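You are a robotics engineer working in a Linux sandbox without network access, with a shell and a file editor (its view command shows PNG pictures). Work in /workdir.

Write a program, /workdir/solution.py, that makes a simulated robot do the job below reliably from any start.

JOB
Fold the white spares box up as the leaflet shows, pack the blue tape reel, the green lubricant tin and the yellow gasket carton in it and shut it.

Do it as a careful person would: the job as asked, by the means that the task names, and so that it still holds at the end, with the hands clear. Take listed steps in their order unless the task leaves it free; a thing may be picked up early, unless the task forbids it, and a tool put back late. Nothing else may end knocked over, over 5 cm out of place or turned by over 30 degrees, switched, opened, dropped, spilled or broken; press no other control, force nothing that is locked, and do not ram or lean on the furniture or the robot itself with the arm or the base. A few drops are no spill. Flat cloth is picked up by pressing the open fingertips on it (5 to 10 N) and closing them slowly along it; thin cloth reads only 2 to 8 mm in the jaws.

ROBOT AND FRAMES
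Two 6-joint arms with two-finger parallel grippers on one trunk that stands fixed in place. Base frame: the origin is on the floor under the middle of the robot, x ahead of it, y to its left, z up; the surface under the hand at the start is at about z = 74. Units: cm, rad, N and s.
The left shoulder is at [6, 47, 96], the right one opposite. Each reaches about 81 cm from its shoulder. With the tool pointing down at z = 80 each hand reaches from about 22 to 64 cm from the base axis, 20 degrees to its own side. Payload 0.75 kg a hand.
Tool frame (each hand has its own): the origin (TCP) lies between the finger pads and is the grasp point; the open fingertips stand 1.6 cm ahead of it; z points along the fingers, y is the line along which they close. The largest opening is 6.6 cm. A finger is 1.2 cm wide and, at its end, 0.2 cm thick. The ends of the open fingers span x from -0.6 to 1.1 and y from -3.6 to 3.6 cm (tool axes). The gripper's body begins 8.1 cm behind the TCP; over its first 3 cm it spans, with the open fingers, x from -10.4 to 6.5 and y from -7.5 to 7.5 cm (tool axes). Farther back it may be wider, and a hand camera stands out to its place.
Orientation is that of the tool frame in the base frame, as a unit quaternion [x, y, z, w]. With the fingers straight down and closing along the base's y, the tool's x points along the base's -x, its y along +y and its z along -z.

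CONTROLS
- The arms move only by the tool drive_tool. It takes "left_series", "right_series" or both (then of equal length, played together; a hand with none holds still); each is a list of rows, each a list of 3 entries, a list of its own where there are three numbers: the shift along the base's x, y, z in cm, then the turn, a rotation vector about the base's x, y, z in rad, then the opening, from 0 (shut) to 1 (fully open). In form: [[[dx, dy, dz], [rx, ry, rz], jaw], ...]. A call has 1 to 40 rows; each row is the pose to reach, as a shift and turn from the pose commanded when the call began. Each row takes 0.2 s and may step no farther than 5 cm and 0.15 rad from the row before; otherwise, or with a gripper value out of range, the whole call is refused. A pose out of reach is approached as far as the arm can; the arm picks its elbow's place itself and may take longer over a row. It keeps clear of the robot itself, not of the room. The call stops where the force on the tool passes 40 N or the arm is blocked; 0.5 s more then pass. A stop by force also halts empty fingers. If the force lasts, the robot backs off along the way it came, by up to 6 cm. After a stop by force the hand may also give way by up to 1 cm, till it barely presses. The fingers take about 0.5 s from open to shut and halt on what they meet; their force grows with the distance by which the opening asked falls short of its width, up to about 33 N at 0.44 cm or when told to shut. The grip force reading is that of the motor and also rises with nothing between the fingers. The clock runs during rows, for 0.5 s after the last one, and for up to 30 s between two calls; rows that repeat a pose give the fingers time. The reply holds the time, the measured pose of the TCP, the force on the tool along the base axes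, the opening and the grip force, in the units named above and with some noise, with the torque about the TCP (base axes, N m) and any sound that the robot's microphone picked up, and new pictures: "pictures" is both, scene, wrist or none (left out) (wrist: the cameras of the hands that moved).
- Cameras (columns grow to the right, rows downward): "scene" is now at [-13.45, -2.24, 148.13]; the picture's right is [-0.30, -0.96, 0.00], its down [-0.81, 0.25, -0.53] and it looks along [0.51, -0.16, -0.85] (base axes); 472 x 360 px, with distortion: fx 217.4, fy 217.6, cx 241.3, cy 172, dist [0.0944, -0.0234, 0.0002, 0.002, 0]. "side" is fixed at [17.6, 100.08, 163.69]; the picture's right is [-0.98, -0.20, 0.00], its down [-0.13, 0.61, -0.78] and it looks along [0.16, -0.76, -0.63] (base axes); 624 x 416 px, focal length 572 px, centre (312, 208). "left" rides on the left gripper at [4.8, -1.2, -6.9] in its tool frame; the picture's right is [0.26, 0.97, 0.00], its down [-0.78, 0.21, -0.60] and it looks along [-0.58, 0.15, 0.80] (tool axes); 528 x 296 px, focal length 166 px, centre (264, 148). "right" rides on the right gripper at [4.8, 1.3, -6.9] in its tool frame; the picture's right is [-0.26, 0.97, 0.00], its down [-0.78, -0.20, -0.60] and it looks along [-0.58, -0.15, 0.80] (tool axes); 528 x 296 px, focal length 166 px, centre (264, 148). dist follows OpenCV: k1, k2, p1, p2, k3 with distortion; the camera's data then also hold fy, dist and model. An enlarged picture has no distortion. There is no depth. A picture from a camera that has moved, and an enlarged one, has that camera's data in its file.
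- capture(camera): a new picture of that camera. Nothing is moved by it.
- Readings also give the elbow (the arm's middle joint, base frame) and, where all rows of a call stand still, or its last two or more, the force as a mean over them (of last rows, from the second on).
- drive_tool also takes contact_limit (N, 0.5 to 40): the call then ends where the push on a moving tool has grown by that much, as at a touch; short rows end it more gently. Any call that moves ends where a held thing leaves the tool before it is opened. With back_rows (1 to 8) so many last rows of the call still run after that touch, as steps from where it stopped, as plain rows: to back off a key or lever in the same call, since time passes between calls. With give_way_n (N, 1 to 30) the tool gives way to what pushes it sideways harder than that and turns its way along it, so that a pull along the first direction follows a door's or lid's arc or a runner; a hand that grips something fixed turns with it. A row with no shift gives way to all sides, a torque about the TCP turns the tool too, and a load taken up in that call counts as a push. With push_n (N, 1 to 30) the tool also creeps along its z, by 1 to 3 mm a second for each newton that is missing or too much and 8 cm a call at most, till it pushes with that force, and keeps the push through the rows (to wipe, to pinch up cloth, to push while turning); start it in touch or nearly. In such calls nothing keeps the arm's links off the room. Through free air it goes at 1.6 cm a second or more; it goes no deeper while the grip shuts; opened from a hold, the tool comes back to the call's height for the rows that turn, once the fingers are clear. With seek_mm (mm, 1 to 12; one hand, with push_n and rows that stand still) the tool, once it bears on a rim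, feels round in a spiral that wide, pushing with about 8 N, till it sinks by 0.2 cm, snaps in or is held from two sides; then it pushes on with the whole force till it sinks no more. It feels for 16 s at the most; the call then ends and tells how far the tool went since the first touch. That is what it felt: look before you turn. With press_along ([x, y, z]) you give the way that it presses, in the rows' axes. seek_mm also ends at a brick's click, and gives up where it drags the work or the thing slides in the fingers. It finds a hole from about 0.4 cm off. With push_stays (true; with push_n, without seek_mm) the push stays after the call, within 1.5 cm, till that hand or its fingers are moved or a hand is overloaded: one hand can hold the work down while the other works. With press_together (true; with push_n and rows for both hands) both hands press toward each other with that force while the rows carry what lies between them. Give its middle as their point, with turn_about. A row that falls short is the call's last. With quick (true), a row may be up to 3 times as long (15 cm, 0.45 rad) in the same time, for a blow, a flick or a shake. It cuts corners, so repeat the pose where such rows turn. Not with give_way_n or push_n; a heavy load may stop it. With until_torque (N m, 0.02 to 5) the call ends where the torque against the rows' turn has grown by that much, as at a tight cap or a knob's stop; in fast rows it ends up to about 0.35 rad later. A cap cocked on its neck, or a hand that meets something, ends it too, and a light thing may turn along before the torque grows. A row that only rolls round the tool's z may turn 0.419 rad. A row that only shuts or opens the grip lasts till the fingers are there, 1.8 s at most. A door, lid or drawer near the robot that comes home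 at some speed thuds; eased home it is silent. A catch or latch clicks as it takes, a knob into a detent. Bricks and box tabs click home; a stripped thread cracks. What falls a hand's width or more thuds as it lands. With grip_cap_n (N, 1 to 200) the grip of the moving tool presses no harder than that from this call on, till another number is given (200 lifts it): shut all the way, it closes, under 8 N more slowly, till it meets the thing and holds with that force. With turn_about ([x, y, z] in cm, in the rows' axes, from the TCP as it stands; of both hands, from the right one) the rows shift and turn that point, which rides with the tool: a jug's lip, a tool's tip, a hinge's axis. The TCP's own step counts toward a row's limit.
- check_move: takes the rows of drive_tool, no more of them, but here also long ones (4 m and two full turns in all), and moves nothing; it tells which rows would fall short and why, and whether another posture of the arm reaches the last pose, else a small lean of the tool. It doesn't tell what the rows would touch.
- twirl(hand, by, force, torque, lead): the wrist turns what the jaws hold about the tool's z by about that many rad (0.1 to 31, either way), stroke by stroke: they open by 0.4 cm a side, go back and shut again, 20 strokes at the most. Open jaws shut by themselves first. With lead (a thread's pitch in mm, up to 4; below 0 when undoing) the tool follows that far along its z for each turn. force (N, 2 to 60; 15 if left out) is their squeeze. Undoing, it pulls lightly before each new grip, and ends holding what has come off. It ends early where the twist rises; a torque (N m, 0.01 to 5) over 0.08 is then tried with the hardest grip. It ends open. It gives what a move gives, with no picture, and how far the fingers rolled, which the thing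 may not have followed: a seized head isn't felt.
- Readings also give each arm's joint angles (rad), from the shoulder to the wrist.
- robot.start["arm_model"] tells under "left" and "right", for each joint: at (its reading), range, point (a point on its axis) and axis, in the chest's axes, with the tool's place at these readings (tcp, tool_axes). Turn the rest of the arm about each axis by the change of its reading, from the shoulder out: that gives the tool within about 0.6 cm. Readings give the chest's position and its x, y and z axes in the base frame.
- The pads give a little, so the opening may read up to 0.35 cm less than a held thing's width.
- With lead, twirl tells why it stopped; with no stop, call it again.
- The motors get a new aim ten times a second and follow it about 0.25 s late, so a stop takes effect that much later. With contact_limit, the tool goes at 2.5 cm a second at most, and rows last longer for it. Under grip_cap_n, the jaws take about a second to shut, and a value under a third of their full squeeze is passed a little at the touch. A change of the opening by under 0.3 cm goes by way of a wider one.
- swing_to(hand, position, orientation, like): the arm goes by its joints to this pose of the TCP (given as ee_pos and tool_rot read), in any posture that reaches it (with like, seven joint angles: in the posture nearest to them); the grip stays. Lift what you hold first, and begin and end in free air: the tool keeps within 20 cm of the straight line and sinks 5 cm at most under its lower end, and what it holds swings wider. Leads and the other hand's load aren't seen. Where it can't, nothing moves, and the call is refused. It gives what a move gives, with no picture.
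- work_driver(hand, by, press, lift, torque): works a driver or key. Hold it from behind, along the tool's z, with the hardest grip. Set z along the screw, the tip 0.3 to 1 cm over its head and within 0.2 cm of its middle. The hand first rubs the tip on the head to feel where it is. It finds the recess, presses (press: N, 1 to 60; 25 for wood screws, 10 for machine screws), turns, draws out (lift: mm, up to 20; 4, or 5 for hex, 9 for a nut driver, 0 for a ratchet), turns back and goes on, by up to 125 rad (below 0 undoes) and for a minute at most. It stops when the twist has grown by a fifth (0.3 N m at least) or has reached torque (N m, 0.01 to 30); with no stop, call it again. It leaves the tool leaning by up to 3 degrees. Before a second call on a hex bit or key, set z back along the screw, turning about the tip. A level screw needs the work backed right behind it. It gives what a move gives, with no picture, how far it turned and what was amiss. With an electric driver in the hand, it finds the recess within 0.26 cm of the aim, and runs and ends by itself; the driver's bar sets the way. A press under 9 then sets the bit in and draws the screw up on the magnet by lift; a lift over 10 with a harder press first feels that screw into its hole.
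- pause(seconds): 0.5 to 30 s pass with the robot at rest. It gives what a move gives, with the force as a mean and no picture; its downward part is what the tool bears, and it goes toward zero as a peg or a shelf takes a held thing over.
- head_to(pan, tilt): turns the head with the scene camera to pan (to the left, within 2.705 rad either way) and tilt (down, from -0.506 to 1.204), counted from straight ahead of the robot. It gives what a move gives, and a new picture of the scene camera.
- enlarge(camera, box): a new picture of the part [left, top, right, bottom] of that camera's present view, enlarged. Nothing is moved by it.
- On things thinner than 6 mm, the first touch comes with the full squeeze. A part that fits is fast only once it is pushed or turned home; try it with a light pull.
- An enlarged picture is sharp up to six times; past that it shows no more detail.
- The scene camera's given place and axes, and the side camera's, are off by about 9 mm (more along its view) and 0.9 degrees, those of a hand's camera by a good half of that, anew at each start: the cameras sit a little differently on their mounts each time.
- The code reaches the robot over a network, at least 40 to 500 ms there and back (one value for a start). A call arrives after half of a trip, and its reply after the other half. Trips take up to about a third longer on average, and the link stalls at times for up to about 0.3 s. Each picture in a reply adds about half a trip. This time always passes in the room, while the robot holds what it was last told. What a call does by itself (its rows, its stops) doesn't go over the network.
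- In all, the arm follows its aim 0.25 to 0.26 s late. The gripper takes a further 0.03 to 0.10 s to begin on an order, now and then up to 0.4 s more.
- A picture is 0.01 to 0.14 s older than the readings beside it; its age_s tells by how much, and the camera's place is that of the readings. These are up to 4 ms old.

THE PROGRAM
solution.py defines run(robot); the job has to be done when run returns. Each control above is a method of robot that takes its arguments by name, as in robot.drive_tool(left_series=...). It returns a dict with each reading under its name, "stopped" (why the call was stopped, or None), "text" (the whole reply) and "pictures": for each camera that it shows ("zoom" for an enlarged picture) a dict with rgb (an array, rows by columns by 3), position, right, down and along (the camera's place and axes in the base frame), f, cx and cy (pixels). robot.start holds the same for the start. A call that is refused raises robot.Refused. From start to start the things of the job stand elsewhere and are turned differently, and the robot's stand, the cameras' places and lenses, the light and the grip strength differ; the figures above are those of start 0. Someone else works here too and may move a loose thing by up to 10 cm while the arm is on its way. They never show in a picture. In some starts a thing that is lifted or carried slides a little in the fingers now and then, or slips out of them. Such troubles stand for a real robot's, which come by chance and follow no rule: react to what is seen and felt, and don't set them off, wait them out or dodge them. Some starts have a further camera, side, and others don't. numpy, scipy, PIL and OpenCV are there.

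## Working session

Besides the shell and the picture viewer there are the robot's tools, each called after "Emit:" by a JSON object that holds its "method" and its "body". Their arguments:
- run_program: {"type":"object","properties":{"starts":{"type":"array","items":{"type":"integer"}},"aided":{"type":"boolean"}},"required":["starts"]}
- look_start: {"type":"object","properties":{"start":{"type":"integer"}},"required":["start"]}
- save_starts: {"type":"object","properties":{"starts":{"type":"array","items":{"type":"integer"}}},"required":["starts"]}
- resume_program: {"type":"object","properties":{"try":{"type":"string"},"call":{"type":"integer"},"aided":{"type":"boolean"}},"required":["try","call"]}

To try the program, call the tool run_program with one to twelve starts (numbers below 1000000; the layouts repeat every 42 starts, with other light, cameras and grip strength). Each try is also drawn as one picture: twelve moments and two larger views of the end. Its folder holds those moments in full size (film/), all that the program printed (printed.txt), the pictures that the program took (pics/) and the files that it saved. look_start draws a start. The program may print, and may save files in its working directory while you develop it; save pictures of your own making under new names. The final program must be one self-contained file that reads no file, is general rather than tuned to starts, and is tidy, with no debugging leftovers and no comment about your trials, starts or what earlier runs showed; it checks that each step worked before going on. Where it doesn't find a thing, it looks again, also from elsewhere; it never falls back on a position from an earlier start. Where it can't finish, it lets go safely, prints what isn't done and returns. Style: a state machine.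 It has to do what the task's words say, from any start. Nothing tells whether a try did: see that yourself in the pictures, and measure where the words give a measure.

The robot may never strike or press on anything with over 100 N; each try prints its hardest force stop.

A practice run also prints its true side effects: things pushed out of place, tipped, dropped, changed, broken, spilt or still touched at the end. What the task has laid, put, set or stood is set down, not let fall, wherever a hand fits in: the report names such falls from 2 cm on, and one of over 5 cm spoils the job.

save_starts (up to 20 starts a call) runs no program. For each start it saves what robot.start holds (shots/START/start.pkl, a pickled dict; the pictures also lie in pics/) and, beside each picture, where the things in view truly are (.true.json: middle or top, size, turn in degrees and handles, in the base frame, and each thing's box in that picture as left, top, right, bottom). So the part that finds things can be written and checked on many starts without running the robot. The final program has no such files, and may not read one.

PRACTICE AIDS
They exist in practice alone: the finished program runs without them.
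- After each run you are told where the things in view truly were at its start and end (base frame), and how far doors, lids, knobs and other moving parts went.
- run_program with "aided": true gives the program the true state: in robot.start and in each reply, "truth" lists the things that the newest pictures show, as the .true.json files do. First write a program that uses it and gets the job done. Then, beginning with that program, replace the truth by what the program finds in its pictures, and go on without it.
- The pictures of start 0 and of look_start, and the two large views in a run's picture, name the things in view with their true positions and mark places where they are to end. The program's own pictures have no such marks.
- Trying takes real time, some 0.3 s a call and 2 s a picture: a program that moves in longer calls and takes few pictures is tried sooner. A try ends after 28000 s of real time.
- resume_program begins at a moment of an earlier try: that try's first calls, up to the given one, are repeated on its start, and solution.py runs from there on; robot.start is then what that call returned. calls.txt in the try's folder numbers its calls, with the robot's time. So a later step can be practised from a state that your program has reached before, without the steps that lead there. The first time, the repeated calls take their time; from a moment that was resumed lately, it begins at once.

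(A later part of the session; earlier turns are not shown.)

```bash
cd /workdir; cat src/work.py; cat src/dbg.py
```

```text
# ---------------------------------------------------------------- working at the box
TOO_DEAR = 25.0


def straddle(out, tilt, side, sway=0, swing=0):
    """Tool axes with the finger on this side of the tool toward `out`, and higher than the other by the tilt.

    The hand sways about the line of the tips and swings about the upright (degrees)."""
    t, s, w = np.radians([tilt, sway, swing])
    y = out * np.cos(t) + UP * np.sin(t)
    z = turn(y * s) @ (out * np.sin(t) - UP * np.cos(t))
    return turn(UP * w) @ np.c_[np.cross(side * y, z), side * y, z]


def finger_at(point, R, finger, width=OPENING):
    """The pose in which the fingertip on this side is at the point."""
    return point - finger * width / 2 * R[:, 1], R


def back_off(pose, by):
    return pose[0] - by * pose[1][:, 2], pose[1]


def raised(pose, by):
    return pose[0] + by * UP, pose[1]


def lifted(posture, by):
    """The posture with the hand about so many cm higher, by the shoulder alone."""
    return posture - by * np.array([0, 0.02, 0, 0, 0, 0])


class Bench:
    """The robot together with what it knows of the box. Places are in the box frame unless named otherwise."""

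    def __init__(self, robot):
        self.robot = robot
        self.rig = Rig(robot)
        self.left, self.right = (self.rig.arms[h] for h in HANDS)
        self.box = self.cal = self.scene = self.clutter = None
        self.things, self.unsure, self.stale = things(), {}, False

    def rest(self, arm):
        side = 1 if arm is self.left else -1
        return arm.posture(np.array([31, 41 * side, 102.0]), axes(-UP, [-0.6, side, 0]))

    def park(self, *arms):
        for arm in arms or (self.left, self.right):
            if np.abs(arm.goal - self.rest(arm)).max() > 0.15:
                self.travel(arm, self.rest(arm), OPENING)

    def enlarge(self, points, margin=10):
        px = self.scene.project(points)
        size = np.array(self.scene.rgb.shape[1::-1])
        low, high = np.clip(px.min(0) - margin, 0, size - 20), np.clip(px.max(0) + margin, 20, size)
        return self.robot.enlarge(camera='scene', box=[int(v) for v in (*low, *high)])['pictures']['zoom']

    def calibrate(self):
        rig = self.rig
        self.park()
        self.scene = View(rig.take(self.robot.head_to(pan=0.25, tilt=0.95))['pictures']['scene'])
        self.box, score = find_blank(self.scene)
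        outline = np.c_[SAMPLES[:, 1:3], np.zeros(len(SAMPLES))]
        self.cal = cal = Calibration(rig, self.box, self.enlarge(self.box.world(outline)))
        cal.refine([0])
        for arm in rig.arms.values():
            mounts = []
            for q in cal.postures(arm, 5):
                rig.follow(arm, [q], step=3.5, hold=1, pictures='wrist')
                cal.add(arm, rig.reply['pictures'][arm.hand])
                if len(mounts) < 2:
                    pic = self.robot.enlarge(camera=arm.hand, box=[164, 60, 364, 172])['pictures']['zoom']
                    mount, share = camera_on_fingers(arm, pic)
                    if share > 0.85:
                        mounts.append(mount)
                        cal.fingers[arm.hand] = np.mean(mounts, 0)
                cal.refine([len(cal.shots) - 1])
            self.park(arm)
        report = cal.refine()
        print(report)  #dev

    # -- poses in the box frame
    def pose(self, tip, R=None):
        return self.box.world(tip), None if R is None else self.box.R @ R

    def tip(self, arm, finger=0):
        return self.box.local(arm.finger(finger))

    def other(self, arm):
        return self.right if arm is self.left else self.left

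    def gap(self, points, but=None):
        """How far points of the base frame are from the clutter and from the things that lie outside the box."""
        if self.clutter is None:
            return np.full(len(points), np.inf)
        others = [thing for thing in self.things if thing is not but and thing.place is not None and not thing.inside]
        return np.min([thing.gap(points) for thing in others + [self.clutter]], 0)

    def card_cost(self, *boxes):
        """What it costs to have the box lie like this, near the clutter or the robot's stand."""
        points = np.vstack([box.outline() for box in boxes])
        stand = np.maximum(points[:, 0] - STAND_EDGE + 2.0, TABLE + 3.0 - points[:, 2])
        return np.exp((1.2 - min(self.gap(points).min(), stand.min())) / 0.6)

    def hand_cost(self, poses, card, shape=HAND):
        """What it costs to have the hand in these poses, near the table, the stand, the clutter or the card's points."""
        poses = [self.pose(*pose) for pose in poses]
        around = self.gap(np.vstack([tip + shape @ R.T for tip, R in poses])).min()
        return np.exp((1.0 - min(around + 0.3, *(min(clearance(*pose), block_gap(card, pose)) for pose in poses))) / 0.35)

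    def arm_cost(self, arm, poses):
        """How badly the arm would do with these poses, and its postures in them."""
        path = [arm.posture(*self.pose(*poses[0]))]
        for pose in poses[1:]:
            path.append(None if path[-1] is None else arm.solve(*self.pose(*pose), path[-1]))
        if path[-1] is None:
            return np.inf, None
        q = np.array(path)
        margins = np.abs(arm.limits - q[..., None]).min(2) / [0.05, 0.06, 0.1, 0.2, 0.1, 0.3]
        costs = (3 * np.exp(-margins).sum(1) + np.exp((0.65 - q[:, 2]) / 0.15) + np.exp((0.3 - np.abs(q[:, 4])) / 0.1)
                 + (q[:, 3] / 2) ** 2)
        return costs.max() + 0.5 * np.abs(np.diff(q[:, 3])).sum(), q

    def rank(self, options, card, count=1, shape=HAND):
        """The cheapest of the options (cost, arm, poses, choice), each as (cost, arm, poses, choice, postures)."""
        options = sorted(((cost + self.hand_cost(poses, card, shape), *rest, poses, choice) for cost, *rest, poses, choice in options),
                         key=lambda o: o[0])
        best = []
        for cost, arm, poses, choice in options:
            if cost > (best[-1][0] if len(best) == count else TOO_DEAR):
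                break
            more, path = self.arm_cost(arm, poses)
            if cost + more < TOO_DEAR:
                best = sorted(best + [(cost + more, arm, poses, choice, path)], key=lambda o: o[0])[:count]
        return best

    def arm_gap(self, arm, q, width, other_q, other_width):
        """How far two arms in these postures stay apart."""
        a, b = arm.forward(q), self.other(arm).forward(other_q)
        forearms = [np.linspace(m[2][2], m[2][4], 9) for m in (a, b)]
        return min(hand_gap(a[:2], width, b[:2], other_width), block_gap(forearms[0], b[:2]) - 4, block_gap(forearms[1], a[:2]) - 4,
                   np.linalg.norm(forearms[0][:, None] - forearms[1], axis=2).min() - 8)

    def room(self, arm, q, width, card):
        """How far the arm in this posture stays from everything."""
        other, pose = self.other(arm), arm.forward(q)[:2]
        return min(clearance(*pose), block_gap(card, pose, np.vstack([BLOCKS, finger_blocks(width)])), pose[0][2] - TABLE - 2.5,
                   self.gap(pose[0] + HAND @ pose[1].T).min(), self.arm_gap(arm, q, width, other.q, other.width))

    def travel(self, arm, q, width=None):
        """Goes by the joints to a posture in free air, by way of higher ones if need be."""
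        width = arm.jaw * OPENING if width is None else width
        card = self.box.outline() if self.box else np.zeros((1, 3))
        wide = max(width, arm.width)

        ways = [[q]] + [[lifted(arm.goal, by), lifted(q, by), q] for by in (5, 10, 18)]
        ways += [[lifted(arm.goal, by), self.rest(arm), lifted(q, by), q] for by in (0, 10)]
        needed = min(1.5, self.room(arm, q, wide, card) - 0.3, self.room(arm, arm.goal, wide, card) - 0.3)
        best = (-np.inf, None)
        for way in ways:
            stops = [arm.goal] + way
            room = min(self.room(arm, p, wide, card) for a, b in zip(stops, stops[1:])
                       for p in np.linspace(a, b, int(np.abs(b - a).max() / 0.1) + 2))
            best = max(best, (room, way), key=lambda b: b[0])
            if room >= needed:
                break
        if best[0] < 0.8: print('   travel via', len(best[1]), round(best[0], 1), round(needed, 1))  #dev
        stopped = self.rig.follow(arm, best[1], step=3.5, width=width, push=np.zeros(3), hold=1)
        self.rig.anchor(arm)
        if stopped:
            raise Failed(f'the {arm.hand} hand met something on its way')

    def go(self, arm, *poses, **options):
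        return self.rig.move(arm, *[self.pose(*pose) for pose in poses], **options)

    def trace(self, arm, poses, widths=None, pushes=None, **options):
        """Goes through poses that lie close together, each with its opening and push."""
        path = [arm.goal]
        for pose in poses:
            path.append(self.rig.line(arm, [self.pose(*pose)], path[-1])[-1])
        return self.rig.follow(arm, path[1:], width=widths, push=None if pushes is None else pushes @ self.box.R.T, **options)

    def together(self, *moves):
        """Takes each (arm, pose, push) a short way at the same time."""
        return self.rig.play({arm: self.rig.rows(arm, self.rig.line(arm, [self.pose(*pose)]), arm.jaw * OPENING, self.box.R @ push, 0.5)
                              for arm, pose, push in moves})

    def bear(self, arm, force, finger=0, **options):
        return self.rig.bear(arm, self.box.R @ np.array(force, float), finger, **options)

    def leave(self, arm, by=6.0):
        """Draws the hand back along its fingers and up; where the wrist allows no more, the shoulder lifts it."""
        self.rig.anchor(arm)
        path, back = [arm.goal], -arm.R[:, 2]
        with suppress(Failed):
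            for place in np.linspace(0.5 * (UP + back), by * (0.6 * UP + 0.7 * back), 5):
                path += self.rig.line(arm, [(arm.tip + place, None)], path[-1])
        short = (arm.tip + by * (0.6 * UP + 0.7 * back) - arm.forward(path[-1])[0])[2]
        self.rig.follow(arm, path[1:] + [lifted(path[-1], short)], step=2, push=np.zeros(3))


import pickle, os, sys, time, builtins, traceback
np.set_printoptions(precision=2,suppress=True,linewidth=200)
RESUME=None; QUIET=True; STOP=None; VISION=False; WRIST=True; SHOW=False
_log=[]
def print(*a,**k):
    if not _log: _log.append(open('log.txt','w'))
    builtins.print(*a,**k,file=_log[0],flush=True)
def save(o,n): pickle.dump(o,open(n+'.pkl','wb'))
def truth(r):
    t=r.get('truth') or []
    return {x['name']:x for x in (t['things'] if isinstance(t,dict) else t)}
SHORT={'back wall':'back','left back ear':'earBL','right back ear':'earBR','left front ear':'earFL','right front ear':'earFR','left side':'sideL','right side':'sideR','lid':'lid','left lid wing':'wingL','right lid wing':'wingR','front wall':'front','wall top':'top','inner wall':'inner','lid flap':'flap'}
def hinges(T): return {SHORT[n[17:]]:t for n,t in T.items() if 'now' in t and 'spares' in n}
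def true_box(T,angles,z):
    t=T['white spares box']; A=dict(angles); H=hinges(T); A.update({k:h['now'] for k,h in H.items()})
    ax=[np.arctan2(x['axis'][1],x['axis'][0])-np.arctan2(*PANELS[k][2][::-1]) for k,x in H.items() if k in('back','front','lid','flap')+(('sideL','sideR') if t['tilt']<10 else ())]
    yaw=np.angle(np.mean(np.exp(1j*np.array(ax)))) if ax else np.radians(t['yaw'])
    A['tilt']=A['back'] if t['tilt']>12 else 0
    b=Box([0,0,z],yaw,A); b.origin[:2]=(t['centre']-b.R@folded(A,'base',0,0))[:2]
    return b
class Dev(Job):
    watch=(); off=None
    def calibrate(s):
        s.cams={k:{a:(b if a!='rgb' else b[...,:0]) for a,b in v.items()} for k,v in s.robot.start['pictures'].items()}; s.shown={}; s.now={}
        Job.calibrate(s)
        T=s.robot.T
        if T: s.off=(s.box.origin-true_box(T,{},0).origin)*[1,1,0]
        print('box',s.off,s.box.origin,np.degrees(s.box.yaw).round(1),'side' in s.cams)
    def log(s,a,m=''):
        print(m,a.hand[0],*([s.tip(a,-1),s.tip(a,1)] if a.width>0.7 else [s.tip(a)]),'goal',s.box.local(a.forward(a.goal)[0]),'F',(s.box.R.T@a.force).round(0),'w',a.width,'ff',s.rig.reply[a.hand+'_finger_force'])
    def check(s,t):
        x=s.robot.T.get(t.name)
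        print('   thing',t.name,t.place,t.misfits,*([] if x is None or t.place is None else ['err',(t.place-x['centre']-s.off)[:2],0 if t.round else round((np.degrees(t.yaw)-x['yaw']+90)%180-90),'local',s.box.local(t.place)]))
    def see(s,at=(0,0,2),rad=16,cam='side'):
        v=View({**s.cams[cam],'rgb':np.zeros(s.cams[cam]['rgb'].shape[:2]+(3,),np.uint8)}) if cam=='side' else s.scene
        P=s.box.world(at); q=v.project(P); w=v.f[0]*rad/((P-v.eye)@v.R[:,2]); H,W=v.rgb.shape[:2]; h=w*H/W
        x=np.clip(q[0],w,W-w); y=np.clip(q[1],h,H-h)
        r=s.robot.enlarge(camera=cam,box=[int(x-w),int(y-h),int(x+w),int(y+h)]); s.tell(truth(r)); return r
    def tell(s,T):
        b=T.get('white spares box'); now={k:h['now'] for k,h in hinges(T).items()}; s.now.update(now)
        if T: print('   see',s.robot.n,b and (b['centre'],b['yaw'],b['tilt']),' '.join(f'{k} {now[k]:.0f}' for k in HINGES if k in now and (k in s.unsure or abs(now[k]-s.shown.get(k,0))>2.5)))
        s.shown.update({k:v for k,v in now.items() if abs(v-s.shown.get(k,0))>2.5})
    def peek(s,at=(0,0,2),rad=17):
        if not QUIET: s.see(at,rad,'side' if 'side' in s.cams else 'scene')
    def look(s):
        before=(s.box.copy(),dict(s.unsure)); s.robot.T={}
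        if s.unsure and s.off is not None:
            for k in list(s.unsure)*2:
                if k not in hinges(s.robot.T):
                    P=s.box.world(folded(s.box.angles,k,*np.mean(PANELS[k][3],0))); s.enlarge(P+[[3,3,3],[-3,-3,-3],[3,-3,3],[-3,3,3]],4)
                if k not in hinges(s.robot.T) and 'side' in s.cams: s.see(s.box.local(P),6)
        s.park(); n=s.robot.n
        if VISION: Job.look(s)
        else:
            P=s.box.world([[u,v,w] for u in(-17,17) for v in (-18,28) for w in (0,8)]); s.enlarge(P,0)
        if WRIST and before[1]:
            for a in (s.left,s.right): s.capture(a)
        T=s.robot.T; s.unsure=before[1]; s.tell(T); s.unsure={}; s.stale=False
        tb=true_box(T,{**before[0].angles,**s.now},s.box.origin[2]) if 'white spares box' in T else None
        if tb: tb.origin+=s.off
        pack=lambda b:b and (b.origin,b.yaw,b.angles)
        save(dict(n=n,before=pack(before[0]),unsure=before[1],true=pack(tb),got=pack(s.box),listed=list(hinges(T)),scene=s.cal.scene,arms=[(a.q,a.offsets,a.mount) for a in (s.left,s.right)],T=T),f'look{n:04d}')
        if tb and VISION:
            e=s.box.spot-tb.spot; e[2]=(e[2]+180)%360-180; bad={k:round(s.box.angles[k]-tb.angles[k]) for k in hinges(T) if abs(s.box.angles[k]-tb.angles[k])>3}
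            gross=np.abs(e/[0.8,0.8,4,12]).max()>1 or max(map(abs,bad.values()),default=0)>15
            print('   VISION','GROSS' if gross else 'err',e,bad)
            if gross and VISION=='rescue': s.box=tb
        elif tb: s.box=tb
    def turn(s,state):
        print(f'== {state} call {s.robot.n} t {s.rig.reply["time"]:.0f} real {time.time()-s.robot.t0:.0f} spot',s.box and s.box.spot.round(1))
        if s.clutter is not None and not os.path.exists('base.pkl'): save((s.clutter,s.zone,s.scene),'base')
        if s.cal: s.cal.shots=[]
        keep=s.robot,s.clutter,getattr(s,'zone',None),s.scene,s.rig.reply
        s.robot=s.rig.robot=s.clutter=s.zone=s.scene=None; s.rig.reply={k:v for k,v in keep[4].items() if k!='pictures'}
        col=[t.colour for t in s.things]
        for t in s.things: t.colour=None
        save((s,state),f'ck{keep[0].n:04d}')
        for t,c in zip(s.things,col): t.colour=c
        s.robot,s.clutter,s.zone,s.scene,s.rig.reply=keep; s.rig.robot=s.robot
        if STOP and STOP(s,state): s.finish(state,{}); raise Halt()
    def finish(s,state,turns):
        builtins.print(state,'real',round(time.time()-s.robot.t0),' '.join(f'{k}{v}' for k,v in turns.items()))
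class Halt(Exception): pass
class Tap:
    def __init__(s,robot,n=0): s.r=robot; s.n=n; s.start=robot.start; s.Refused=robot.Refused; s.T=truth(robot.start); s.t0=time.time()
    def __getattr__(s,k):
        f=getattr(s.r,k)
        def g(**a):
            s.n+=1; r=f(**a); s.T.update(truth(r))
            for l in r.get('text','').split('\n'):
                if k!='check_move' and any(w in l for w in ('sound','hear','click','thud','short','reach','meet')): print('   SOUND',s.n,l[:200])
            if r.get('stopped'): print('   STOP',s.n,r['stopped'][:110])
            return r
        return g
def register():
    import types
    m=sys.modules['sol']=types.ModuleType('sol')
    for k,v in list(globals().items()):
        if isinstance(v,type) and v.__module__ in (__name__,'sol'): v.__module__='sol'; setattr(m,k,v)
def begin(robot):
    register()
    if RESUME is None: return Dev(Tap(robot)),'survey'
    d,n=RESUME; d='/workdir/runs/'+d
    b,state=pickle.load(open(f'{d}/ck{n:04d}.pkl','rb')); b.clutter,b.zone,b.scene=pickle.load(open(d+'/base.pkl','rb'))
    for t,f in zip(b.things,things()): t.colour=f.colour
    b.robot=b.rig.robot=Tap(robot,n); b.rig.take(robot.start); b.stale=True
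    for a in (b.left,b.right): b.rig.anchor(a)
    return b,state
_run=run
def run(robot):
    try: _run(robot)
    except Halt: pass
    except Exception:
        print(traceback.format_exc()); builtins.print('CRASH',traceback.format_exc()[-300:])
```

```bash
cd /workdir; sed -n 1,280p src/steps.py
```

```text
# ---------------------------------------------------------------- the folds
PIN_FORCE, PINCH_FORCE, HOLD_FORCE = 24.0, 15.0, 20.0
FEED = 0.22                      # the share of a crease's force that is pushed with before it is felt
CREASE_STIFFNESS = 0.035        # N cm for each degree of spring and each cm of crease


def spring(angle, rest=0.0):
    """By how many degrees a crease springs back from this angle."""
    return float(np.clip(angle - rest, 0, 7.6 + 0.39 * angle))


class Flap:
    """A panel to fold: the middle of its crease, the way out from there, its length and width, and its parent's normal."""

    def __init__(self, name, crease, out, length, width, up=UP):
        self.name, self.out, self.length, self.width, self.up = name, out, length, width, up
        self.crease, self.along = np.array([*crease, CARD / 2][:3]), np.cross(up, out)

    def normal(self, angle):
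        """The way in which its outer face is pushed to fold it."""
        return self.up * np.cos(np.radians(angle)) - self.out * np.sin(np.radians(angle))

    def face(self, angle, radius, offset=0.0, off=0.0):
        """A point of its outer face, or `off` that face."""
        return self.crease + offset * self.along + radius * self.normal(angle - 90) - (CARD / 2 + off) * self.normal(angle)

    def angle_at(self, point, off=0.0):
        """The angle at which the point lies so far off its outer face."""
        x, y = (point - self.crease) @ self.out, (point - self.crease) @ self.up
        return (np.degrees(np.arctan2(y, x) + np.arcsin(min((CARD / 2 + off) / np.hypot(x, y), 1))) + 90) % 360 - 90

    def push(self, angle, rest, radius):
        return self.normal(angle) * spring(angle, rest) * CREASE_STIFFNESS * self.width / radius


SIDES = [Flap('sideL', (-9.15, 0), -U, 4.37, 11.1), Flap('sideR', (9.15, 0), U, 4.37, 11.1)]
WINGS = [Flap('wingL', (-8.7, 16.7), -U, 3.55, 9.5), Flap('wingR', (8.7, 16.7), U, 3.55, 9.5)]
FRONT = Flap('inner', (0, -10.86), -V, 4.06, 17.6)
TUCK = Flap('flap', (0, 21.0), V, 3.45, 16.4)
FRONT_RANGES = {'front': (-2, 92), 'top': (0, 100), 'inner': (0, 104)}


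def on_front(wall, top, inner, radius):
    """A point of the inner panel's outer face, with the front's three creases at these angles."""
    return folded({'front': wall, 'top': top, 'inner': inner}, 'inner', 0, -10.88 - radius, 0)


def pressing(slope, force):
    return force * FRONT.normal(slope)


class Folder(Bench):
    """The folds. Each one first plans and yields its cost, so that it can be priced, and is carried out when it is run on."""

    def approach(self, arm, pose, width, back, near=0.9):
        """Brings the hand from afar to a pose, by way of the one `back`."""
        self.travel(arm, arm.posture(*self.pose(*back)), width)
        self.go(arm, (pose[0] + near * unit(back[0] - pose[0]), pose[1]), step=2)
        self.rig.settle(arm)
        if np.linalg.norm(arm.tip - arm.forward(arm.goal)[0]) > 0.9:
            raise Failed(f'the {arm.hand} hand does not get to its place')
        self.go(arm, pose)

    def lift(self, flap, offsets=(0, 2, -2)):
        """Bends a flap that lies flat up a little: one finger pins the card, the other grips the flap's edge and rises."""
        opening = min(flap.length + 2.5, OPENING)
        tilt, top = -np.degrees(0.39 / opening), 30
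        options = []
        for offset in offsets:
            pin = flap.crease + offset * flap.along - (opening - flap.length - 0.6) * flap.out + CARD / 2 * UP
            for arm, side, sway in product((self.left, self.right), (1, -1), (0, 7, -7)):
                first, last = (finger_at(pin, straddle(flap.out, t, side, sway), -side, w) for t, w in ((tilt, opening), (top, opening - 1)))
                options.append((0.1 * abs(offset) + 0.5 * abs(sway), arm, [raised(first, 6), first, last], (pin, side, sway)))
        cost, arm, poses, (pin, side, sway), _ = self.only(self.rank(options, self.box.outline()), 'lift the ' + flap.name)
        yield cost
        print('   lift', flap.name, arm.hand, round(cost, 1), pin, side, sway)  #dev
        self.unsure[flap.name] = (-2, 36)

        def pivot(moves, asked, **options):
            return self.trace(arm, [finger_at(pin, straddle(flap.out, t, side, sway), -side, w) for t, w in moves], asked, **options)

        self.park(self.other(arm))
        self.approach(arm, poses[1], opening, poses[0])
        self.bear(arm, -PIN_FORCE * UP)
        self.log(arm)  #dev
        for _ in range(4):
            drop = (self.tip(arm, -side) - self.tip(arm, side))[2]
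            if 0.28 < drop < 0.39:
                break
            tilt += np.clip((drop - 0.33) * 14, -2.5, 2.5)
            pivot([(tilt, opening)], opening)
        self.log(arm)  #dev
        self.rig.grip(arm, 0, hold=0, grip_cap_n=PINCH_FORCE)
        self.log(arm)  #dev
        pin[:2], arm.pushing = self.tip(arm, -side)[:2], -side
        pivot([(t, arm.width) for t in np.linspace(tilt, 0, 10)], 0)
        self.log(arm)  #dev
        for tilt, less in ((8, 0), (19, 0), (top, 4)):
            arm.push = self.box.R @ ((less - PIN_FORCE) * UP)
            pivot([(tilt, arm.width - 0.05)], 0, step=0.6)
            self.log(arm); self.peek(flap.crease, 8)  #dev
            if arm.width < flap.length - 0.6:
                break
        self.rig.anchor(arm)
        pin[:2] = self.tip(arm, -side)[:2]
        pivot([(tilt, w) for w in np.linspace(arm.width, OPENING, 4)[1:]], np.linspace(arm.width, OPENING, 4)[1:], pushes=-4 * UP)
        self.leave(arm)

    def only(self, ranked, what):
        if not ranked:
            raise Failed(f'no hand can reach to {what}')
        return ranked[0]

    def pair(self, options, width, holds_of, card, what, together=None):
        """The best way to work with one hand while the other one holds the card down on one of the places."""
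        holds, solved, best = {}, {}, (TOO_DEAR,)
        for cost, arm, poses, choice, path in self.rank(options, card, 6):
            other, order = self.other(arm), poses[:together]
            if other not in holds:
                holds[other] = holds_of(other, card)
            for number, (hold_cost, hold, opening, finger) in enumerate(holds[other]):
                if cost + hold_cost > best[0]:
                    break
                least = 2.0 - 0.5 * np.log(best[0] - cost - hold_cost)
                tight = next((i for i, pose in enumerate(order) if hand_gap(pose, width, hold[1], opening) < least), None)
                if tight is not None:
                    order.insert(0, order.pop(tight))
                    continue
                if (other, number) not in solved:
                    solved[other, number] = self.arm_cost(other, hold)
                more, postures = solved[other, number]
                if cost + hold_cost + more < best[0]:
                    gap = min(self.arm_gap(arm, q, width, postures[1], opening) for q in path[:together])
                    total = cost + hold_cost + more + np.exp((2.0 - gap) / 0.5)
                    if total < best[0]:
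                        best = (total, arm, poses, choice, (hold, opening, finger), cost, hold_cost + more, gap)
        if len(best) == 1:
            raise Failed(f'the two hands cannot reach to {what}')
        yield best[0]
        print('   pair', what, best[1].hand, np.round([best[0], *best[5:]], 1), np.round(best[3], 2), 'hold', best[4][0][1][0], best[4][0][1][1][:, 2], best[4][1])  #dev
        return best[1:5]

    def holds_on(self, places):
        return lambda arm, card: self.holds(arm, places, card)

    def holds(self, arm, places, card):
        """The ways to set both fingertips down side by side around one of the places: (cost, poses, opening)."""
        options, standing = [], card[card[:, 2] > self.box.origin[2] + 0.9]
        for cost, place in places:
            reach = self.box.R.T @ unit((self.box.world(place) - arm.points[0]) * [1, 1, 0])
            for slant, swing, side in product((10, 22, 32, 42), np.linspace(-1.2, 1.2, 7), (1, -1)):
                toward = turn(UP * swing) @ reach
                pose = (place + 0.15 * UP, axes(lean(slant, toward), side * toward))
                for width in (5.0, 3.0, 1.0):
                    if block_gap(standing, self.pose(*pose), finger_blocks(width)) > 0.6:
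                        options.append((cost + (slant / 45) ** 2 + 0.4 * (5 - width) + self.hand_cost([pose], card),
                                        [back_off(raised(pose, 3), 4), pose], width, 0))
                        break
        return sorted(options, key=lambda o: o[0])

    def hold(self, arm, poses, width, finger, against):
        """Presses the card onto the table, and a little against the way in which it will be pushed."""
        self.approach(arm, poses[1], width, poses[0])
        self.bear(arm, -HOLD_FORCE * UP - against, finger)

    def sweep(self, arm, flap, end, R, radius, offset=0.0, finger=0, width=OPENING, stride=16):
        """Pushes a panel round its crease, each stride from where the fingertip has got to; returns the angle reached."""
        def off(angle):
            return 0.0 if finger else 0.55 * abs(flap.normal(angle) @ R[:, 0]) + 0.2 * abs(flap.normal(angle) @ R[:, 1])

        rest, arm.pushing, share = self.box.angles[flap.name], finger, FEED
        angle = flap.angle_at(self.tip(arm, finger))
        for _ in range(40):
            tip = self.tip(arm, finger)
            out = np.linalg.norm(np.cross(tip - flap.crease, flap.along))
            print(f'[{flap.angle_at(tip, off(angle)):.0f} r{out:.1f} {share:.1f}]', end='')  #dev
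            if out > flap.length + 0.3:
                break
            gain, angle = flap.angle_at(tip, off(angle)) - angle, flap.angle_at(tip, off(angle))
            if angle > end - 3:
                self.rig.take(self.robot.pause(seconds=5))
                self.log(arm); self.peek(flap.crease)  #dev
                break
            share = np.clip(share + 0.006 * (0.8 * (aim - angle + gain) - gain), 0.1, 1.6) if _ else share
            aim = angle + np.clip(0.6 * (end - angle), 5, stride)
            self.rig.anchor(arm)
            if self.trace(arm, [finger_at(flap.face(aim, radius, offset, off(aim)), R, finger, width)], width, share * flap.push(aim, rest, radius)):
                break
        self.rig.anchor(arm)
        back = [finger_at(flap.face(a, radius, offset, off(a)), R, finger, width) for a in np.linspace(angle, 0.5 * angle, 5)[1:]]
        if out < flap.length + 0.3:
            self.trace(arm, back, pushes=np.outer([0.5, 0.2, 0, 0], share * flap.push(angle, rest, radius)), step=1.5)
        return angle

    def fold(self, flap, angle, places, width=OPENING, offsets=(0, 2, -2)):
        """Scoops a lifted flap up with one finger and pushes it over to this angle."""
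        start, slant, radius = max(self.box.angles[flap.name], 8), 45, flap.length - 1.1

        def stroke(offset, side, swing):
            R = straddle(flap.out, -slant, side, 0, swing)
            points = [flap.face(a, flap.length, offset) + 1.1 * R[:, 2] for a in np.linspace(min(start, 90 - slant), 90 - slant, 4)]
            points[0][2] = max(points[0][2], 0.3)
            entry = np.r_[(flap.face(min(start, 90 - slant), flap.length, offset) + flap.out)[:2], points[0][2]]
            return ([finger_at(p, R, side) for p in [entry + 5 * UP, entry] + points]
                    + [finger_at(flap.face(a, radius, offset), R, side, width) for a in (90, angle)])

        options = [(0.1 * abs(offset) + (swing / 20) ** 2, arm, [stroke(offset, side, swing)[i] for i in (0, 1, 5, 6, 7)], (offset, side, swing))
                   for offset, arm, side, swing in product(offsets, (self.left, self.right), (1, -1), (0, 15, -15, 30, -30))]
        card = np.vstack([self.box.outline(**{flap.name: a}) for a in (start, 90, angle)])
        arm, _, (offset, side, swing), hold = yield from self.pair(options, width, self.holds_on(places), card, 'fold the ' + flap.name)
        other, poses = self.other(arm), stroke(offset, side, swing)
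        self.unsure[flap.name] = (-2, 0.7 * angle)
        self.park(arm)
        self.hold(other, *hold, -3 * flap.out)
        self.approach(arm, poses[1], OPENING, poses[0])
        arm.pushing = side
        self.trace(arm, poses[2:6], pushes=FEED * np.array([flap.push(a, start, radius) for a in np.linspace(start, 90 - slant, 4)]))
        self.sweep(arm, flap, angle, poses[0][1], radius, offset, side, width)
        self.leave(arm)
        self.leave(other)

    def fold_side(self, flap):
        places = [(0.05 * (6 + u), flap.out * u + v * V + CARD * UP) for u in (-5, -2.5, 0) for v in (-3, 0, 3)]
        return self.fold(flap, 156, places)

    def fold_on_lid(self, flap):
        """Folds a wing or the tuck flap flat onto the lid, which lies on the table."""
        inward, along = ((5, 7, 9), (-3, 0, 3)) if flap is TUCK else ((5, 8, 11), (-2, 1))
        places = [(0.1 * abs(d - 6), flap.crease - d * flap.out + a * flap.along + CARD / 2 * UP) for d in inward for a in along]
        return self.fold(flap, 85 if flap is TUCK else 160, places, offsets=(0, 2, -2) if flap is TUCK else (0,))

    def fold_ear(self, name, angle=166):
        """Grips an ear of a standing side from above and twists it round its crease."""
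        su, sv = (1 if name[-1] == 'R' else -1), (1 if name[-2] == 'B' else -1)
        side, start = PANELS[name][0], self.box.angles[name]

        def grasp(wall, ear, finger, tilt):
            F, t = panel_frames({side: wall, name: ear})[name]
            z = F @ [-su * np.cos(tilt), np.sin(tilt), 0]
            return F @ [su * 11.5, sv * (9.45 - 0.25 * sv), CARD / 2] + t, np.c_[np.cross(finger * F[:, 2], z), finger * F[:, 2], z]

        def stroke(wall, finger, tilt, count):
            first = grasp(self.box.angles[side], start, finger, tilt)
            return [back_off(first, 5), first] + [grasp(wall, a, finger, tilt) for a in np.linspace(start, angle, count + 1)[1:]]

        options = [(4 * tilt ** 2 + abs(wall - 88) / 8, arm, stroke(wall, finger, tilt, 4), (wall, finger, tilt))
                   for arm, wall, finger, tilt in product((self.left, self.right), (76, 82, 88), (1, -1), (0, 0.25, -0.25))]
        places = [(0.03 * (6 + su * u), np.array([u, v, CARD])) for u in (-su * 5, -su * 2.5, 0) for v in (-3, 0, 3)]
        arm, _, choice, hold = yield from self.pair(options, 2.5, self.holds_on(places), self.box.outline(), 'fold the ' + name)
        other, poses = self.other(arm), stroke(*choice, 12)
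        self.unsure.update({name: (-2, 116), side: (70, 104)})
        self.park(arm)
        self.hold(other, *hold, 0 * U)
        self.approach(arm, poses[1], 2.5, poses[0], near=3)
        self.rig.grip(arm, 0, grip_cap_n=200)
        for part in (poses[2:6], poses[6:10], poses[10:]):
            self.rig.anchor(arm)
            self.trace(arm, part)
        self.rig.take(self.robot.pause(seconds=4))
        self.peek()  #dev
        self.rig.anchor(arm)
        self.trace(arm, poses[-2:7:-1] + [grasp(self.box.angles[side], angle / 2, *choice[1:])], step=1.5)
        self.rig.grip(arm, 2.0)
        self.leave(arm)
        self.leave(other)

    def stroke(self, out, stops, holds, offsets, what, unsure, keys, sways=(0, 8, -8, 16, -16), last=None, against=3, **angles):
        """Leads one hand through stops in the plane across a crease, while the other one holds the card."""
        def pose(stop, offset, side, sway):
            finger, place, slant, width, _ = stop
            return finger_at(place + offset * np.cross(UP, out), straddle(out, -slant, side, sway), finger * side, width)

        options = [(0.1 * abs(offset) + (sway / 15) ** 2, arm, [pose(stops[i], offset, side, sway) for i in (0, 1, *keys, -1)], (offset, side, sway))
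                   for offset, arm, side, sway in product(offsets, (self.left, self.right), (1, -1), sways)]
        arm, poses, choice, hold = yield from self.pair(options, stops[keys[-1]][3], holds, self.box.outline(**angles), what, -1)
        other, side = self.other(arm), choice[1]
        self.unsure.update(unsure)
        self.park(arm)
```

```bash
cd /workdir; sed -n 281,540p src/steps.py
```

```text
        self.hold(other, *hold, -against * out)
        was = self.tip(other, hold[2])
        self.approach(arm, poses[1], stops[1][3], poses[0])
        self.rig.grip(arm, stops[1][3], grip_cap_n=200)
        for stop in stops[2:last]:
            self.box.origin[:2] += (self.box.R @ (self.tip(other, hold[2]) - was))[:2]
            self.rig.anchor(arm)
            arm.pushing = stop[0] * side
            if self.trace(arm, [pose(stop, *choice)], stop[3], stop[4]):
                raise Failed(f'it took too much force to {what}')
            print(np.array(stop[1][1:]).round(1), self.tip(arm, -side)[1:].round(1), self.tip(arm, side)[1:].round(1), (self.box.R.T @ arm.force).round(), end=''); self.peek((0, -6, 3), 12)  #dev
        return arm, lambda stop: pose(stop, *choice)

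    def crease_front(self):
        """Scoops the front wall up against a finger of the holding hand and bends its inner panel over."""
        def holds(arm, card):
            options = []
            for u, tilt, side, sway in product((0, 1.2, -1.2), (30, 36, 42), (1, -1), (0, 10, -10, 20, -20)):
                pose = finger_at(np.array([u, -5.25, CARD + 0.1]), straddle(-V, tilt, side, sway), -side, 2.8)
                options.append((0.1 * abs(tilt - 36) + (sway / 15) ** 2 + self.hand_cost([pose], card), [back_off(raised(pose, 3), 4), pose], 2.8, -side))
            return sorted(options, key=lambda o: o[0])

        edge = folded(self.box.angles, 'inner', 0, -14.92, 0)
        low = edge * [1, 1, 0] + max(0.45, edge[2] - 1.2) * UP
        stops = [(1, place, 45, OPENING, 0 * V) for place in (low - V + 6 * UP, low - V, low + 0.9 * V)]
        stops += [(1, on_front(wall, top, 20, radius), 45, width, pressing(wall + top + 20, force))
                  for wall, top, radius, width, force in ((5, 5, 2.7, OPENING, 1), (20, 10, 1.8, OPENING, 2), (42, 12, 1.0, 4.8, 3), (45, 30, 1.1, 4.8, 6),
                                                          (45, 50, 1.3, 4.8, 6), (45, 68, 1.6, 4.8, 5))]
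        stops += [(1, on_front(30, 25, 15, 2.7), 45, OPENING, 0 * V)]
        arm, _ = yield from self.stroke(-V, stops, holds, (4, -4, 5.5, -5.5), 'crease the front wall', FRONT_RANGES, (5, 8))
        self.leave(arm)
        self.leave(self.other(arm))

    def roll(self):
        """Pushes the front wall up, rolls its inner panel over the ears and pinches the two together."""
        def on_wall(angle, radius):
            return folded({'front': angle}, 'front', 0, -5.91 - radius, 0)

        wall = self.box.angles['front']
        low = on_wall(wall, 3.4) * [1, 1, 0] + max(0.4, on_wall(wall, 3.4)[2] - 0.5) * UP
        entry = low - 3 * V
        stops = [(1, place, 45, OPENING, 0 * V) for place in (entry + 6 * UP - 3 * V, entry, low)]
        stops += [(1, on_wall(angle, 3.3), 45, OPENING, pressing(angle, 2)) for angle in (max(wall, 35), 60, 84)]
        stops += [(1, on_wall(45, 3.0), 45, OPENING, 0 * V), (1, np.array([0, -17.5, 3.0]), 45, OPENING, 0 * V)]
        top, inner = self.box.angles['top'], self.box.angles['inner']
        first = on_front(46, top, inner, 2.6)
        stops += [(-1, first - 2 * V, 50, 4.2, 0 * V), (-1, first, 50, 4.2, V)]
        stops += [(-1, on_front(*angles, 2.6), 50, 4.2, pressing(sum(angles), 3)) for angles in ((58, 38, 20), (70, 48, 28))]
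        for angles, radius, height, down in (((80, 60, 35), 2.6, 2.6, 3), ((84, 85, 35), 2.8, 2.2, 4), ((87, 95, 48), 3.2, 1.8, 5)):
            place = on_front(*angles, radius)
            span = place - on_wall(angles[0], height)
            stops.append((-1, place, max(10, np.degrees(np.arctan2(span[2], span[1]))), np.linalg.norm(span), np.array([0, 0.5, -down])))
        stops += [(-1, np.array([0, v, w]), slant, width, -down * UP) for v, w, slant, width, down in
                  ((-3.4, 1.45, 0, 2.65, 3), (-3.5, 1.2, -18, 3.5, 3), (-5.1, 1.6, -18, 1.9, 6))]
        places = [(0.6 * v + 0.3 * abs(u + 3), np.array([u, v, CARD])) for u in (-3, -1.5, 0) for v in (1, 2.2, 3.4)]
        arm, pose = yield from self.stroke(-V, stops, self.holds_on(places), (-3,), 'roll the front wall', FRONT_RANGES, (5, 14, 12), (0, -6, 6), 15)
        self.rig.anchor(arm)
        self.rig.follow(arm, [arm.goal], push=np.zeros(3))
        self.leave(self.other(arm), 10)
        for stop in stops[15:17]:
            self.rig.anchor(arm)
            self.trace(arm, [pose(stop)], stop[3], stop[4], hold=1)
            self.log(arm); self.peek((0, -6, 3), 12)  #dev
        self.bear(arm, -6 * UP)
        self.rig.grip(arm, 0, hold=12, grip_cap_n=200)
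        self.log(arm); self.peek((0, -6, 3), 12)  #dev
        self.rig.anchor(arm)
        self.bear(arm, -15 * UP, hold=2)
        clicks = self.rig.clicks
        for force in (14, 9, 6):
            self.rig.grip(arm, 0, hold=3, grip_cap_n=force)
            self.log(arm); self.peek((0, -6, 3), 12)  #dev
            if self.rig.clicks > clicks:
                break
        self.rig.anchor(arm)
        self.rig.follow(arm, [arm.goal], push=np.zeros(3), width=OPENING, hold=2)
        self.leave(arm)

    def shut(self):
        """One hand pushes the lid over and backs the box; the other holds the front wall, then tucks the flap in behind it."""
        def holds(arm, card):
            options = []
            for slant, swing, side in product((36, 44), (0, 0.25, -0.25), (1, -1)):
                toward = turn(UP * swing) @ V
                pose = (np.array([0, -5.2, 4.9]), axes(lean(slant, toward), side * toward))
                options.append((10 * swing ** 2 + self.hand_cost([pose], card), [back_off(raised(pose, 3), 4), pose], 0, 0))
            return sorted(options, key=lambda o: o[0])

        def pushing(back, lid, radius, force, width=0.0, off=0.0):
            normal = turn(U * np.radians(back + lid)) @ UP
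            return -1, folded({'back': back, 'lid': lid}, 'lid', 0, 10.22 + radius, -off), 42, width, force * normal - 0.4 * force * UP * (back == 90)

        def backing(lid, gap=0.0):
            rise = np.radians(90 - lid)
            return -1, np.array([0, 1.25 + gap, 4.45 + (4.66 - gap) * np.tan(rise) + CARD / 2 / np.cos(rise)]), 42, OPENING, -1.0 * V - 2.0 * UP

        def tucking(lid, angle, radius, off=0.0):
            F = turn(U * np.radians(90 + lid))
            flap = Flap('flap', folded({'back': 90, 'lid': lid}, 'lid', 0, 21.0), F @ V, TUCK.length, TUCK.width, F @ UP)
            off += 0.5 * abs(flap.normal(angle) @ R[:, 0])
            return (flap.face(angle, radius, 0, off), R), FEED * flap.push(angle, rest, radius)

        back, lid, rest = (self.box.angles[name] for name in ('back', 'lid', 'flap'))
        first = pushing(back, lid, 8.8, 0, 0, 1.8)
        stops = [(-1, first[1] + 5 * unit(V + UP), *first[2:]), first, pushing(max(back, 62), lid, 9, 0.5, 0, 0.3), pushing(78, lid, 9, 1)]
        stops += [pushing(90, max(angle, lid), *more) for angle, *more in ((3, 9, 1.5), (12, 8.5, 2), (22, 8, 2, 2), (35, 7.5, 2, 5))]
        stops += [backing(50, 0.5), backing(58), backing(68)]
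        arm, pose = yield from self.stroke(V, stops, holds, (0,), 'shut the lid', {'back': (30, 92), 'lid': (-2, 94), 'flap': (50, 92)}, (4, 8), (0, 8, -8), last=9, back=90, lid=80)
        other = self.other(arm)
        R = self.box.R.T @ other.forward(other.goal)[1]
        self.rig.anchor(other)
        self.go(other, (self.tip(other) + 0.6 * UP - 0.3 * V, None), (np.array([0, -10.5, 8.0]), R), push=np.zeros(3))
        for stop in stops[9:]:
            self.rig.anchor(arm)
            self.trace(arm, [pose(stop)], stop[3], stop[4])
            self.log(arm); self.peek((0, 0, 3), 14)  #dev
        self.go(other, tucking(68, rest, 2.9, 2.5)[0], tucking(68, rest, 2.9, 0.6)[0])
        self.rig.settle(other)
        was = self.tip(arm)[1]
        for lid, angle, radius in ((68, (2 * rest + 90) / 3, 2.8), (68, (rest + 180) / 3, 2.7), (68, 92, 2.6), (68, 102, 2.5), (68, 102, 2.5), (72, 102, 2.4), (76, 100, 2.1)):
            self.box.origin += self.box.R @ V * max(0, self.tip(arm)[1] - was)
            self.rig.anchor(other)
            self.rig.anchor(arm)
            place, push = tucking(lid, angle, radius)
            self.together((other, place, push), (arm, pose(backing(lid)), backing(lid)[4]))
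            self.log(arm); self.log(other); self.peek((0, 0, 3), 14)  #dev
        self.rig.anchor(other)
        self.go(other, (self.tip(other) - 2 * V + 0.3 * UP, None), push=np.zeros(3))
        self.peek((0, 0, 3), 14)  #dev
        for lid in (82, 87, 91, 91):
            self.rig.anchor(arm)
            self.trace(arm, [pose(backing(lid, 0.2))], OPENING, -4 * UP)
            self.log(arm); self.peek((0, 0, 3), 14)  #dev
        self.leave(other)
        self.leave(arm)

    def wall_grasps(self):
        """The ways to grip a standing wall over its top edge: (cost, pose with the tray flat on the table)."""
        for (name, su), v, finger, tilt in product((('sideL', -1), ('sideR', 1)), (2.5, 0, -2), (1, -1), (0, 0.3, -0.3, 0.55, -0.55)):
            if self.box.angles[name] > 55 and self.box.angles['front'] < 85:
                F, t = panel_frames({name: self.box.angles[name]})[name]
                z = F @ [-su * np.cos(tilt), np.sin(tilt), 0]
                yield (0.15 * abs(v - 2.5) + 2 * tilt ** 2,
                       (F @ [su * 11.2, v, CARD / 2] + t, np.c_[np.cross(finger * F[:, 2], z), finger * F[:, 2], z]))
        if self.box.angles['front'] > 85:
            for u, finger, sway in product((0, 4, -4), (1, -1), (0, 15, -15, 30, -30)):
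                yield 0.1 * abs(u) + (sway / 25) ** 2, (np.array([u, -5.58, 2.0]), straddle(V, 0, finger, sway))

    def held_at(self, grasp, spot, ahead=0.0, height=0.0):
        """Where a grasp on the tray is with the box at this spot; the hand may tilt `ahead` of the tray."""
        F, t = panel_frames({'tilt': spot[3]})['base']
        there = self.box.at(*spot)
        return (self.box.local(there.world(F @ grasp[0] + t)) + height * UP,
                self.box.R.T @ there.R @ turn(-U * np.radians(spot[3] + ahead)) @ grasp[1])

    def take_wall(self, ways, what):
        """Grips a wall so that the box can be led along one of the ways: (cost, [(spot, ahead), ...])."""
        options = [(cost + more, arm, [back_off(self.held_at(grasp, self.box.spot), 5), self.held_at(grasp, self.box.spot)]
                    + [self.held_at(grasp, *stop) for stop in way], (grasp, way))
                   for (cost, grasp), arm, (more, way) in product(self.wall_grasps(), (self.left, self.right), ways)]
        cost, arm, poses, (grasp, way), _ = self.only(self.rank(options, np.zeros((1, 3))), what)
        yield cost
        print('   ', what, arm.hand, round(cost, 1), grasp[0], grasp[1][:, 2], way[-1])  #dev
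        self.park(self.other(arm))
        self.approach(arm, poses[1], 3.0, poses[0], near=3)
        self.rig.grip(arm, 0, grip_cap_n=200)
        self.log(arm)  #dev
        return arm, grasp, way

    def let_go(self, arm, grasp, tilt):
        """Takes the box's place from the hand that holds it, and leaves it."""
        self.rig.settle(arm, 0.2, 2)
        self.log(arm)  #dev
        F, t = panel_frames({'tilt': tilt})['base']
        across = arm.R @ grasp[1].T @ U
        self.box.R = turn(UP * np.arctan2(across[1], across[0]))
        self.box.origin[:2] = (arm.tip - self.box.R @ (F @ grasp[0] + t))[:2]
        self.box.angles['tilt'] = tilt
        self.rig.grip(arm, 4.0)
        self.rig.move(arm, (arm.tip - 4.5 * arm.R[:, 2], None), step=2, push=np.zeros(3))

    def carry(self, spot):
        """Takes the box by a wall and slides it toward this spot, as far as one grip allows."""
        was = self.box.spot
        change = spot - was
        change[2] = (change[2] + 180) % 360 - 180

        def way(part, bend):
            return [(was + p * change * [1, 1, 1, 0] + [bend * np.sin(np.pi * p / part), 0, 0, min(1.0, 2 * p) * change[3]], 0, 0.5)
                    for p in np.linspace(0, part, 5)]

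        ways = {(part, bend): 12 * (1 - part) - 0.2 * bend + min(10, self.card_cost(*(self.box.at(*s[0]) for s in way(part, bend)[1:-1])))
                for part, bend in product((1, 0.75, 0.5), (0, -3))}
        best = [min(((part, 0), (part, -3)), key=ways.get) for part in (1, 0.75, 0.5)]
        arm, grasp, stops = yield from self.take_wall([(ways[key], way(*key)) for key in best], 'carry the box')
        stopped = self.go(arm, *[self.held_at(grasp, *stop) for stop in stops], self.held_at(grasp, stops[-1][0]), step=1.5)
        if stopped:
            self.rig.anchor(arm)
        self.let_go(arm, grasp, stops[-1][0][3])

    def raise_back(self):
        """Tips the tray over its back crease till the back wall is square to it; the box then rests on its lid."""
        def tipped(tilt, ahead=0.0):
            return np.r_[self.box.spot[:3], tilt], ahead

        slid = self.box.at(*self.box.world(3 * V)[:2], self.box.spot[2])
        way = [tipped(43, 17), tipped(70, 20), tipped(92, -2), tipped(50)]
        arm, grasp, _ = yield from self.take_wall([(self.card_cost(slid), way)], 'tip the box')
        self.unsure['back'] = (0, 64)
        self.go(arm, self.held_at(grasp, *tipped(0), 0.3), step=1.5)
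        for tilt, ahead, down, on in ((18, 12, 0, 0), (38, 20, 1, 0), (58, 28, 3, 0), (72, 18, 9, 2), (86, 4, 10, 2)):
            self.rig.anchor(arm)
            self.go(arm, self.held_at(grasp, *tipped(tilt, ahead)), push=self.box.R @ (on * V - down * UP), step=1.5)
            self.log(arm); self.peek((0, 8, 4))  #dev
        for _ in range(5):
            if arm.width < 1.0:
                break
            self.rig.anchor(arm)
            self.go(arm, (self.tip(arm) + V, self.held_at(grasp, *tipped(90))[1]))
            self.log(arm); self.peek((0, 8, 4))  #dev
        self.rig.take(self.robot.pause(seconds=4))
        self.rig.anchor(arm)
        self.go(arm, self.held_at(grasp, *tipped(75, 8)), push=np.zeros(3), step=1.5)
        self.go(arm, self.held_at(grasp, *tipped(50)), step=1.5)
        self.box.angles['back'] = 50
        self.let_go(arm, grasp, 50)

    def drag(self, spot):
        """Slides the blank, pressing on its base, so that its middle comes to this spot."""
        way = self.box.R.T @ np.r_[spot[:2] - self.box.origin[:2], 0]
        options = []
        for arm, u, slant, roll in product((self.left, self.right), (0, 4, -4), (0, 12, 24), np.radians(np.arange(0, 360, 45))):
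            place = np.array([u, 3, CARD + 0.1])
            reach = self.box.R.T @ unit((self.box.world(place) - arm.points[0]) * [1, 1, 0])
            pose = (place, axes(lean(slant, reach), turn(UP * roll) @ reach))
            options.append((0.3 * abs(u) + (slant / 20) ** 2, arm, [raised(pose, 6), pose, (place + way, pose[1])], None))
        cost, arm, poses, _, _ = self.only(self.rank(options, self.box.outline()), 'slide the blank')
        yield cost
        self.park(self.other(arm))
        self.approach(arm, poses[1], 0, poses[0])
        self.rig.bear(arm, -12 * UP)
        self.log(arm)  #dev
        way = self.box.R @ way
        start, goal = arm.tip, arm.tip + way
        for _ in range(20):
            left = (goal - arm.tip) * [1, 1, 0]
            if left @ unit(way) < 0.8:
                break
            self.rig.move(arm, (arm.tip + left * min(1, 4 / np.linalg.norm(left)), None), step=0.8, push=3 * unit(way) - 12 * UP)
        self.box.origin[:2] += (arm.tip - start)[:2]
        self.leave(arm)
```

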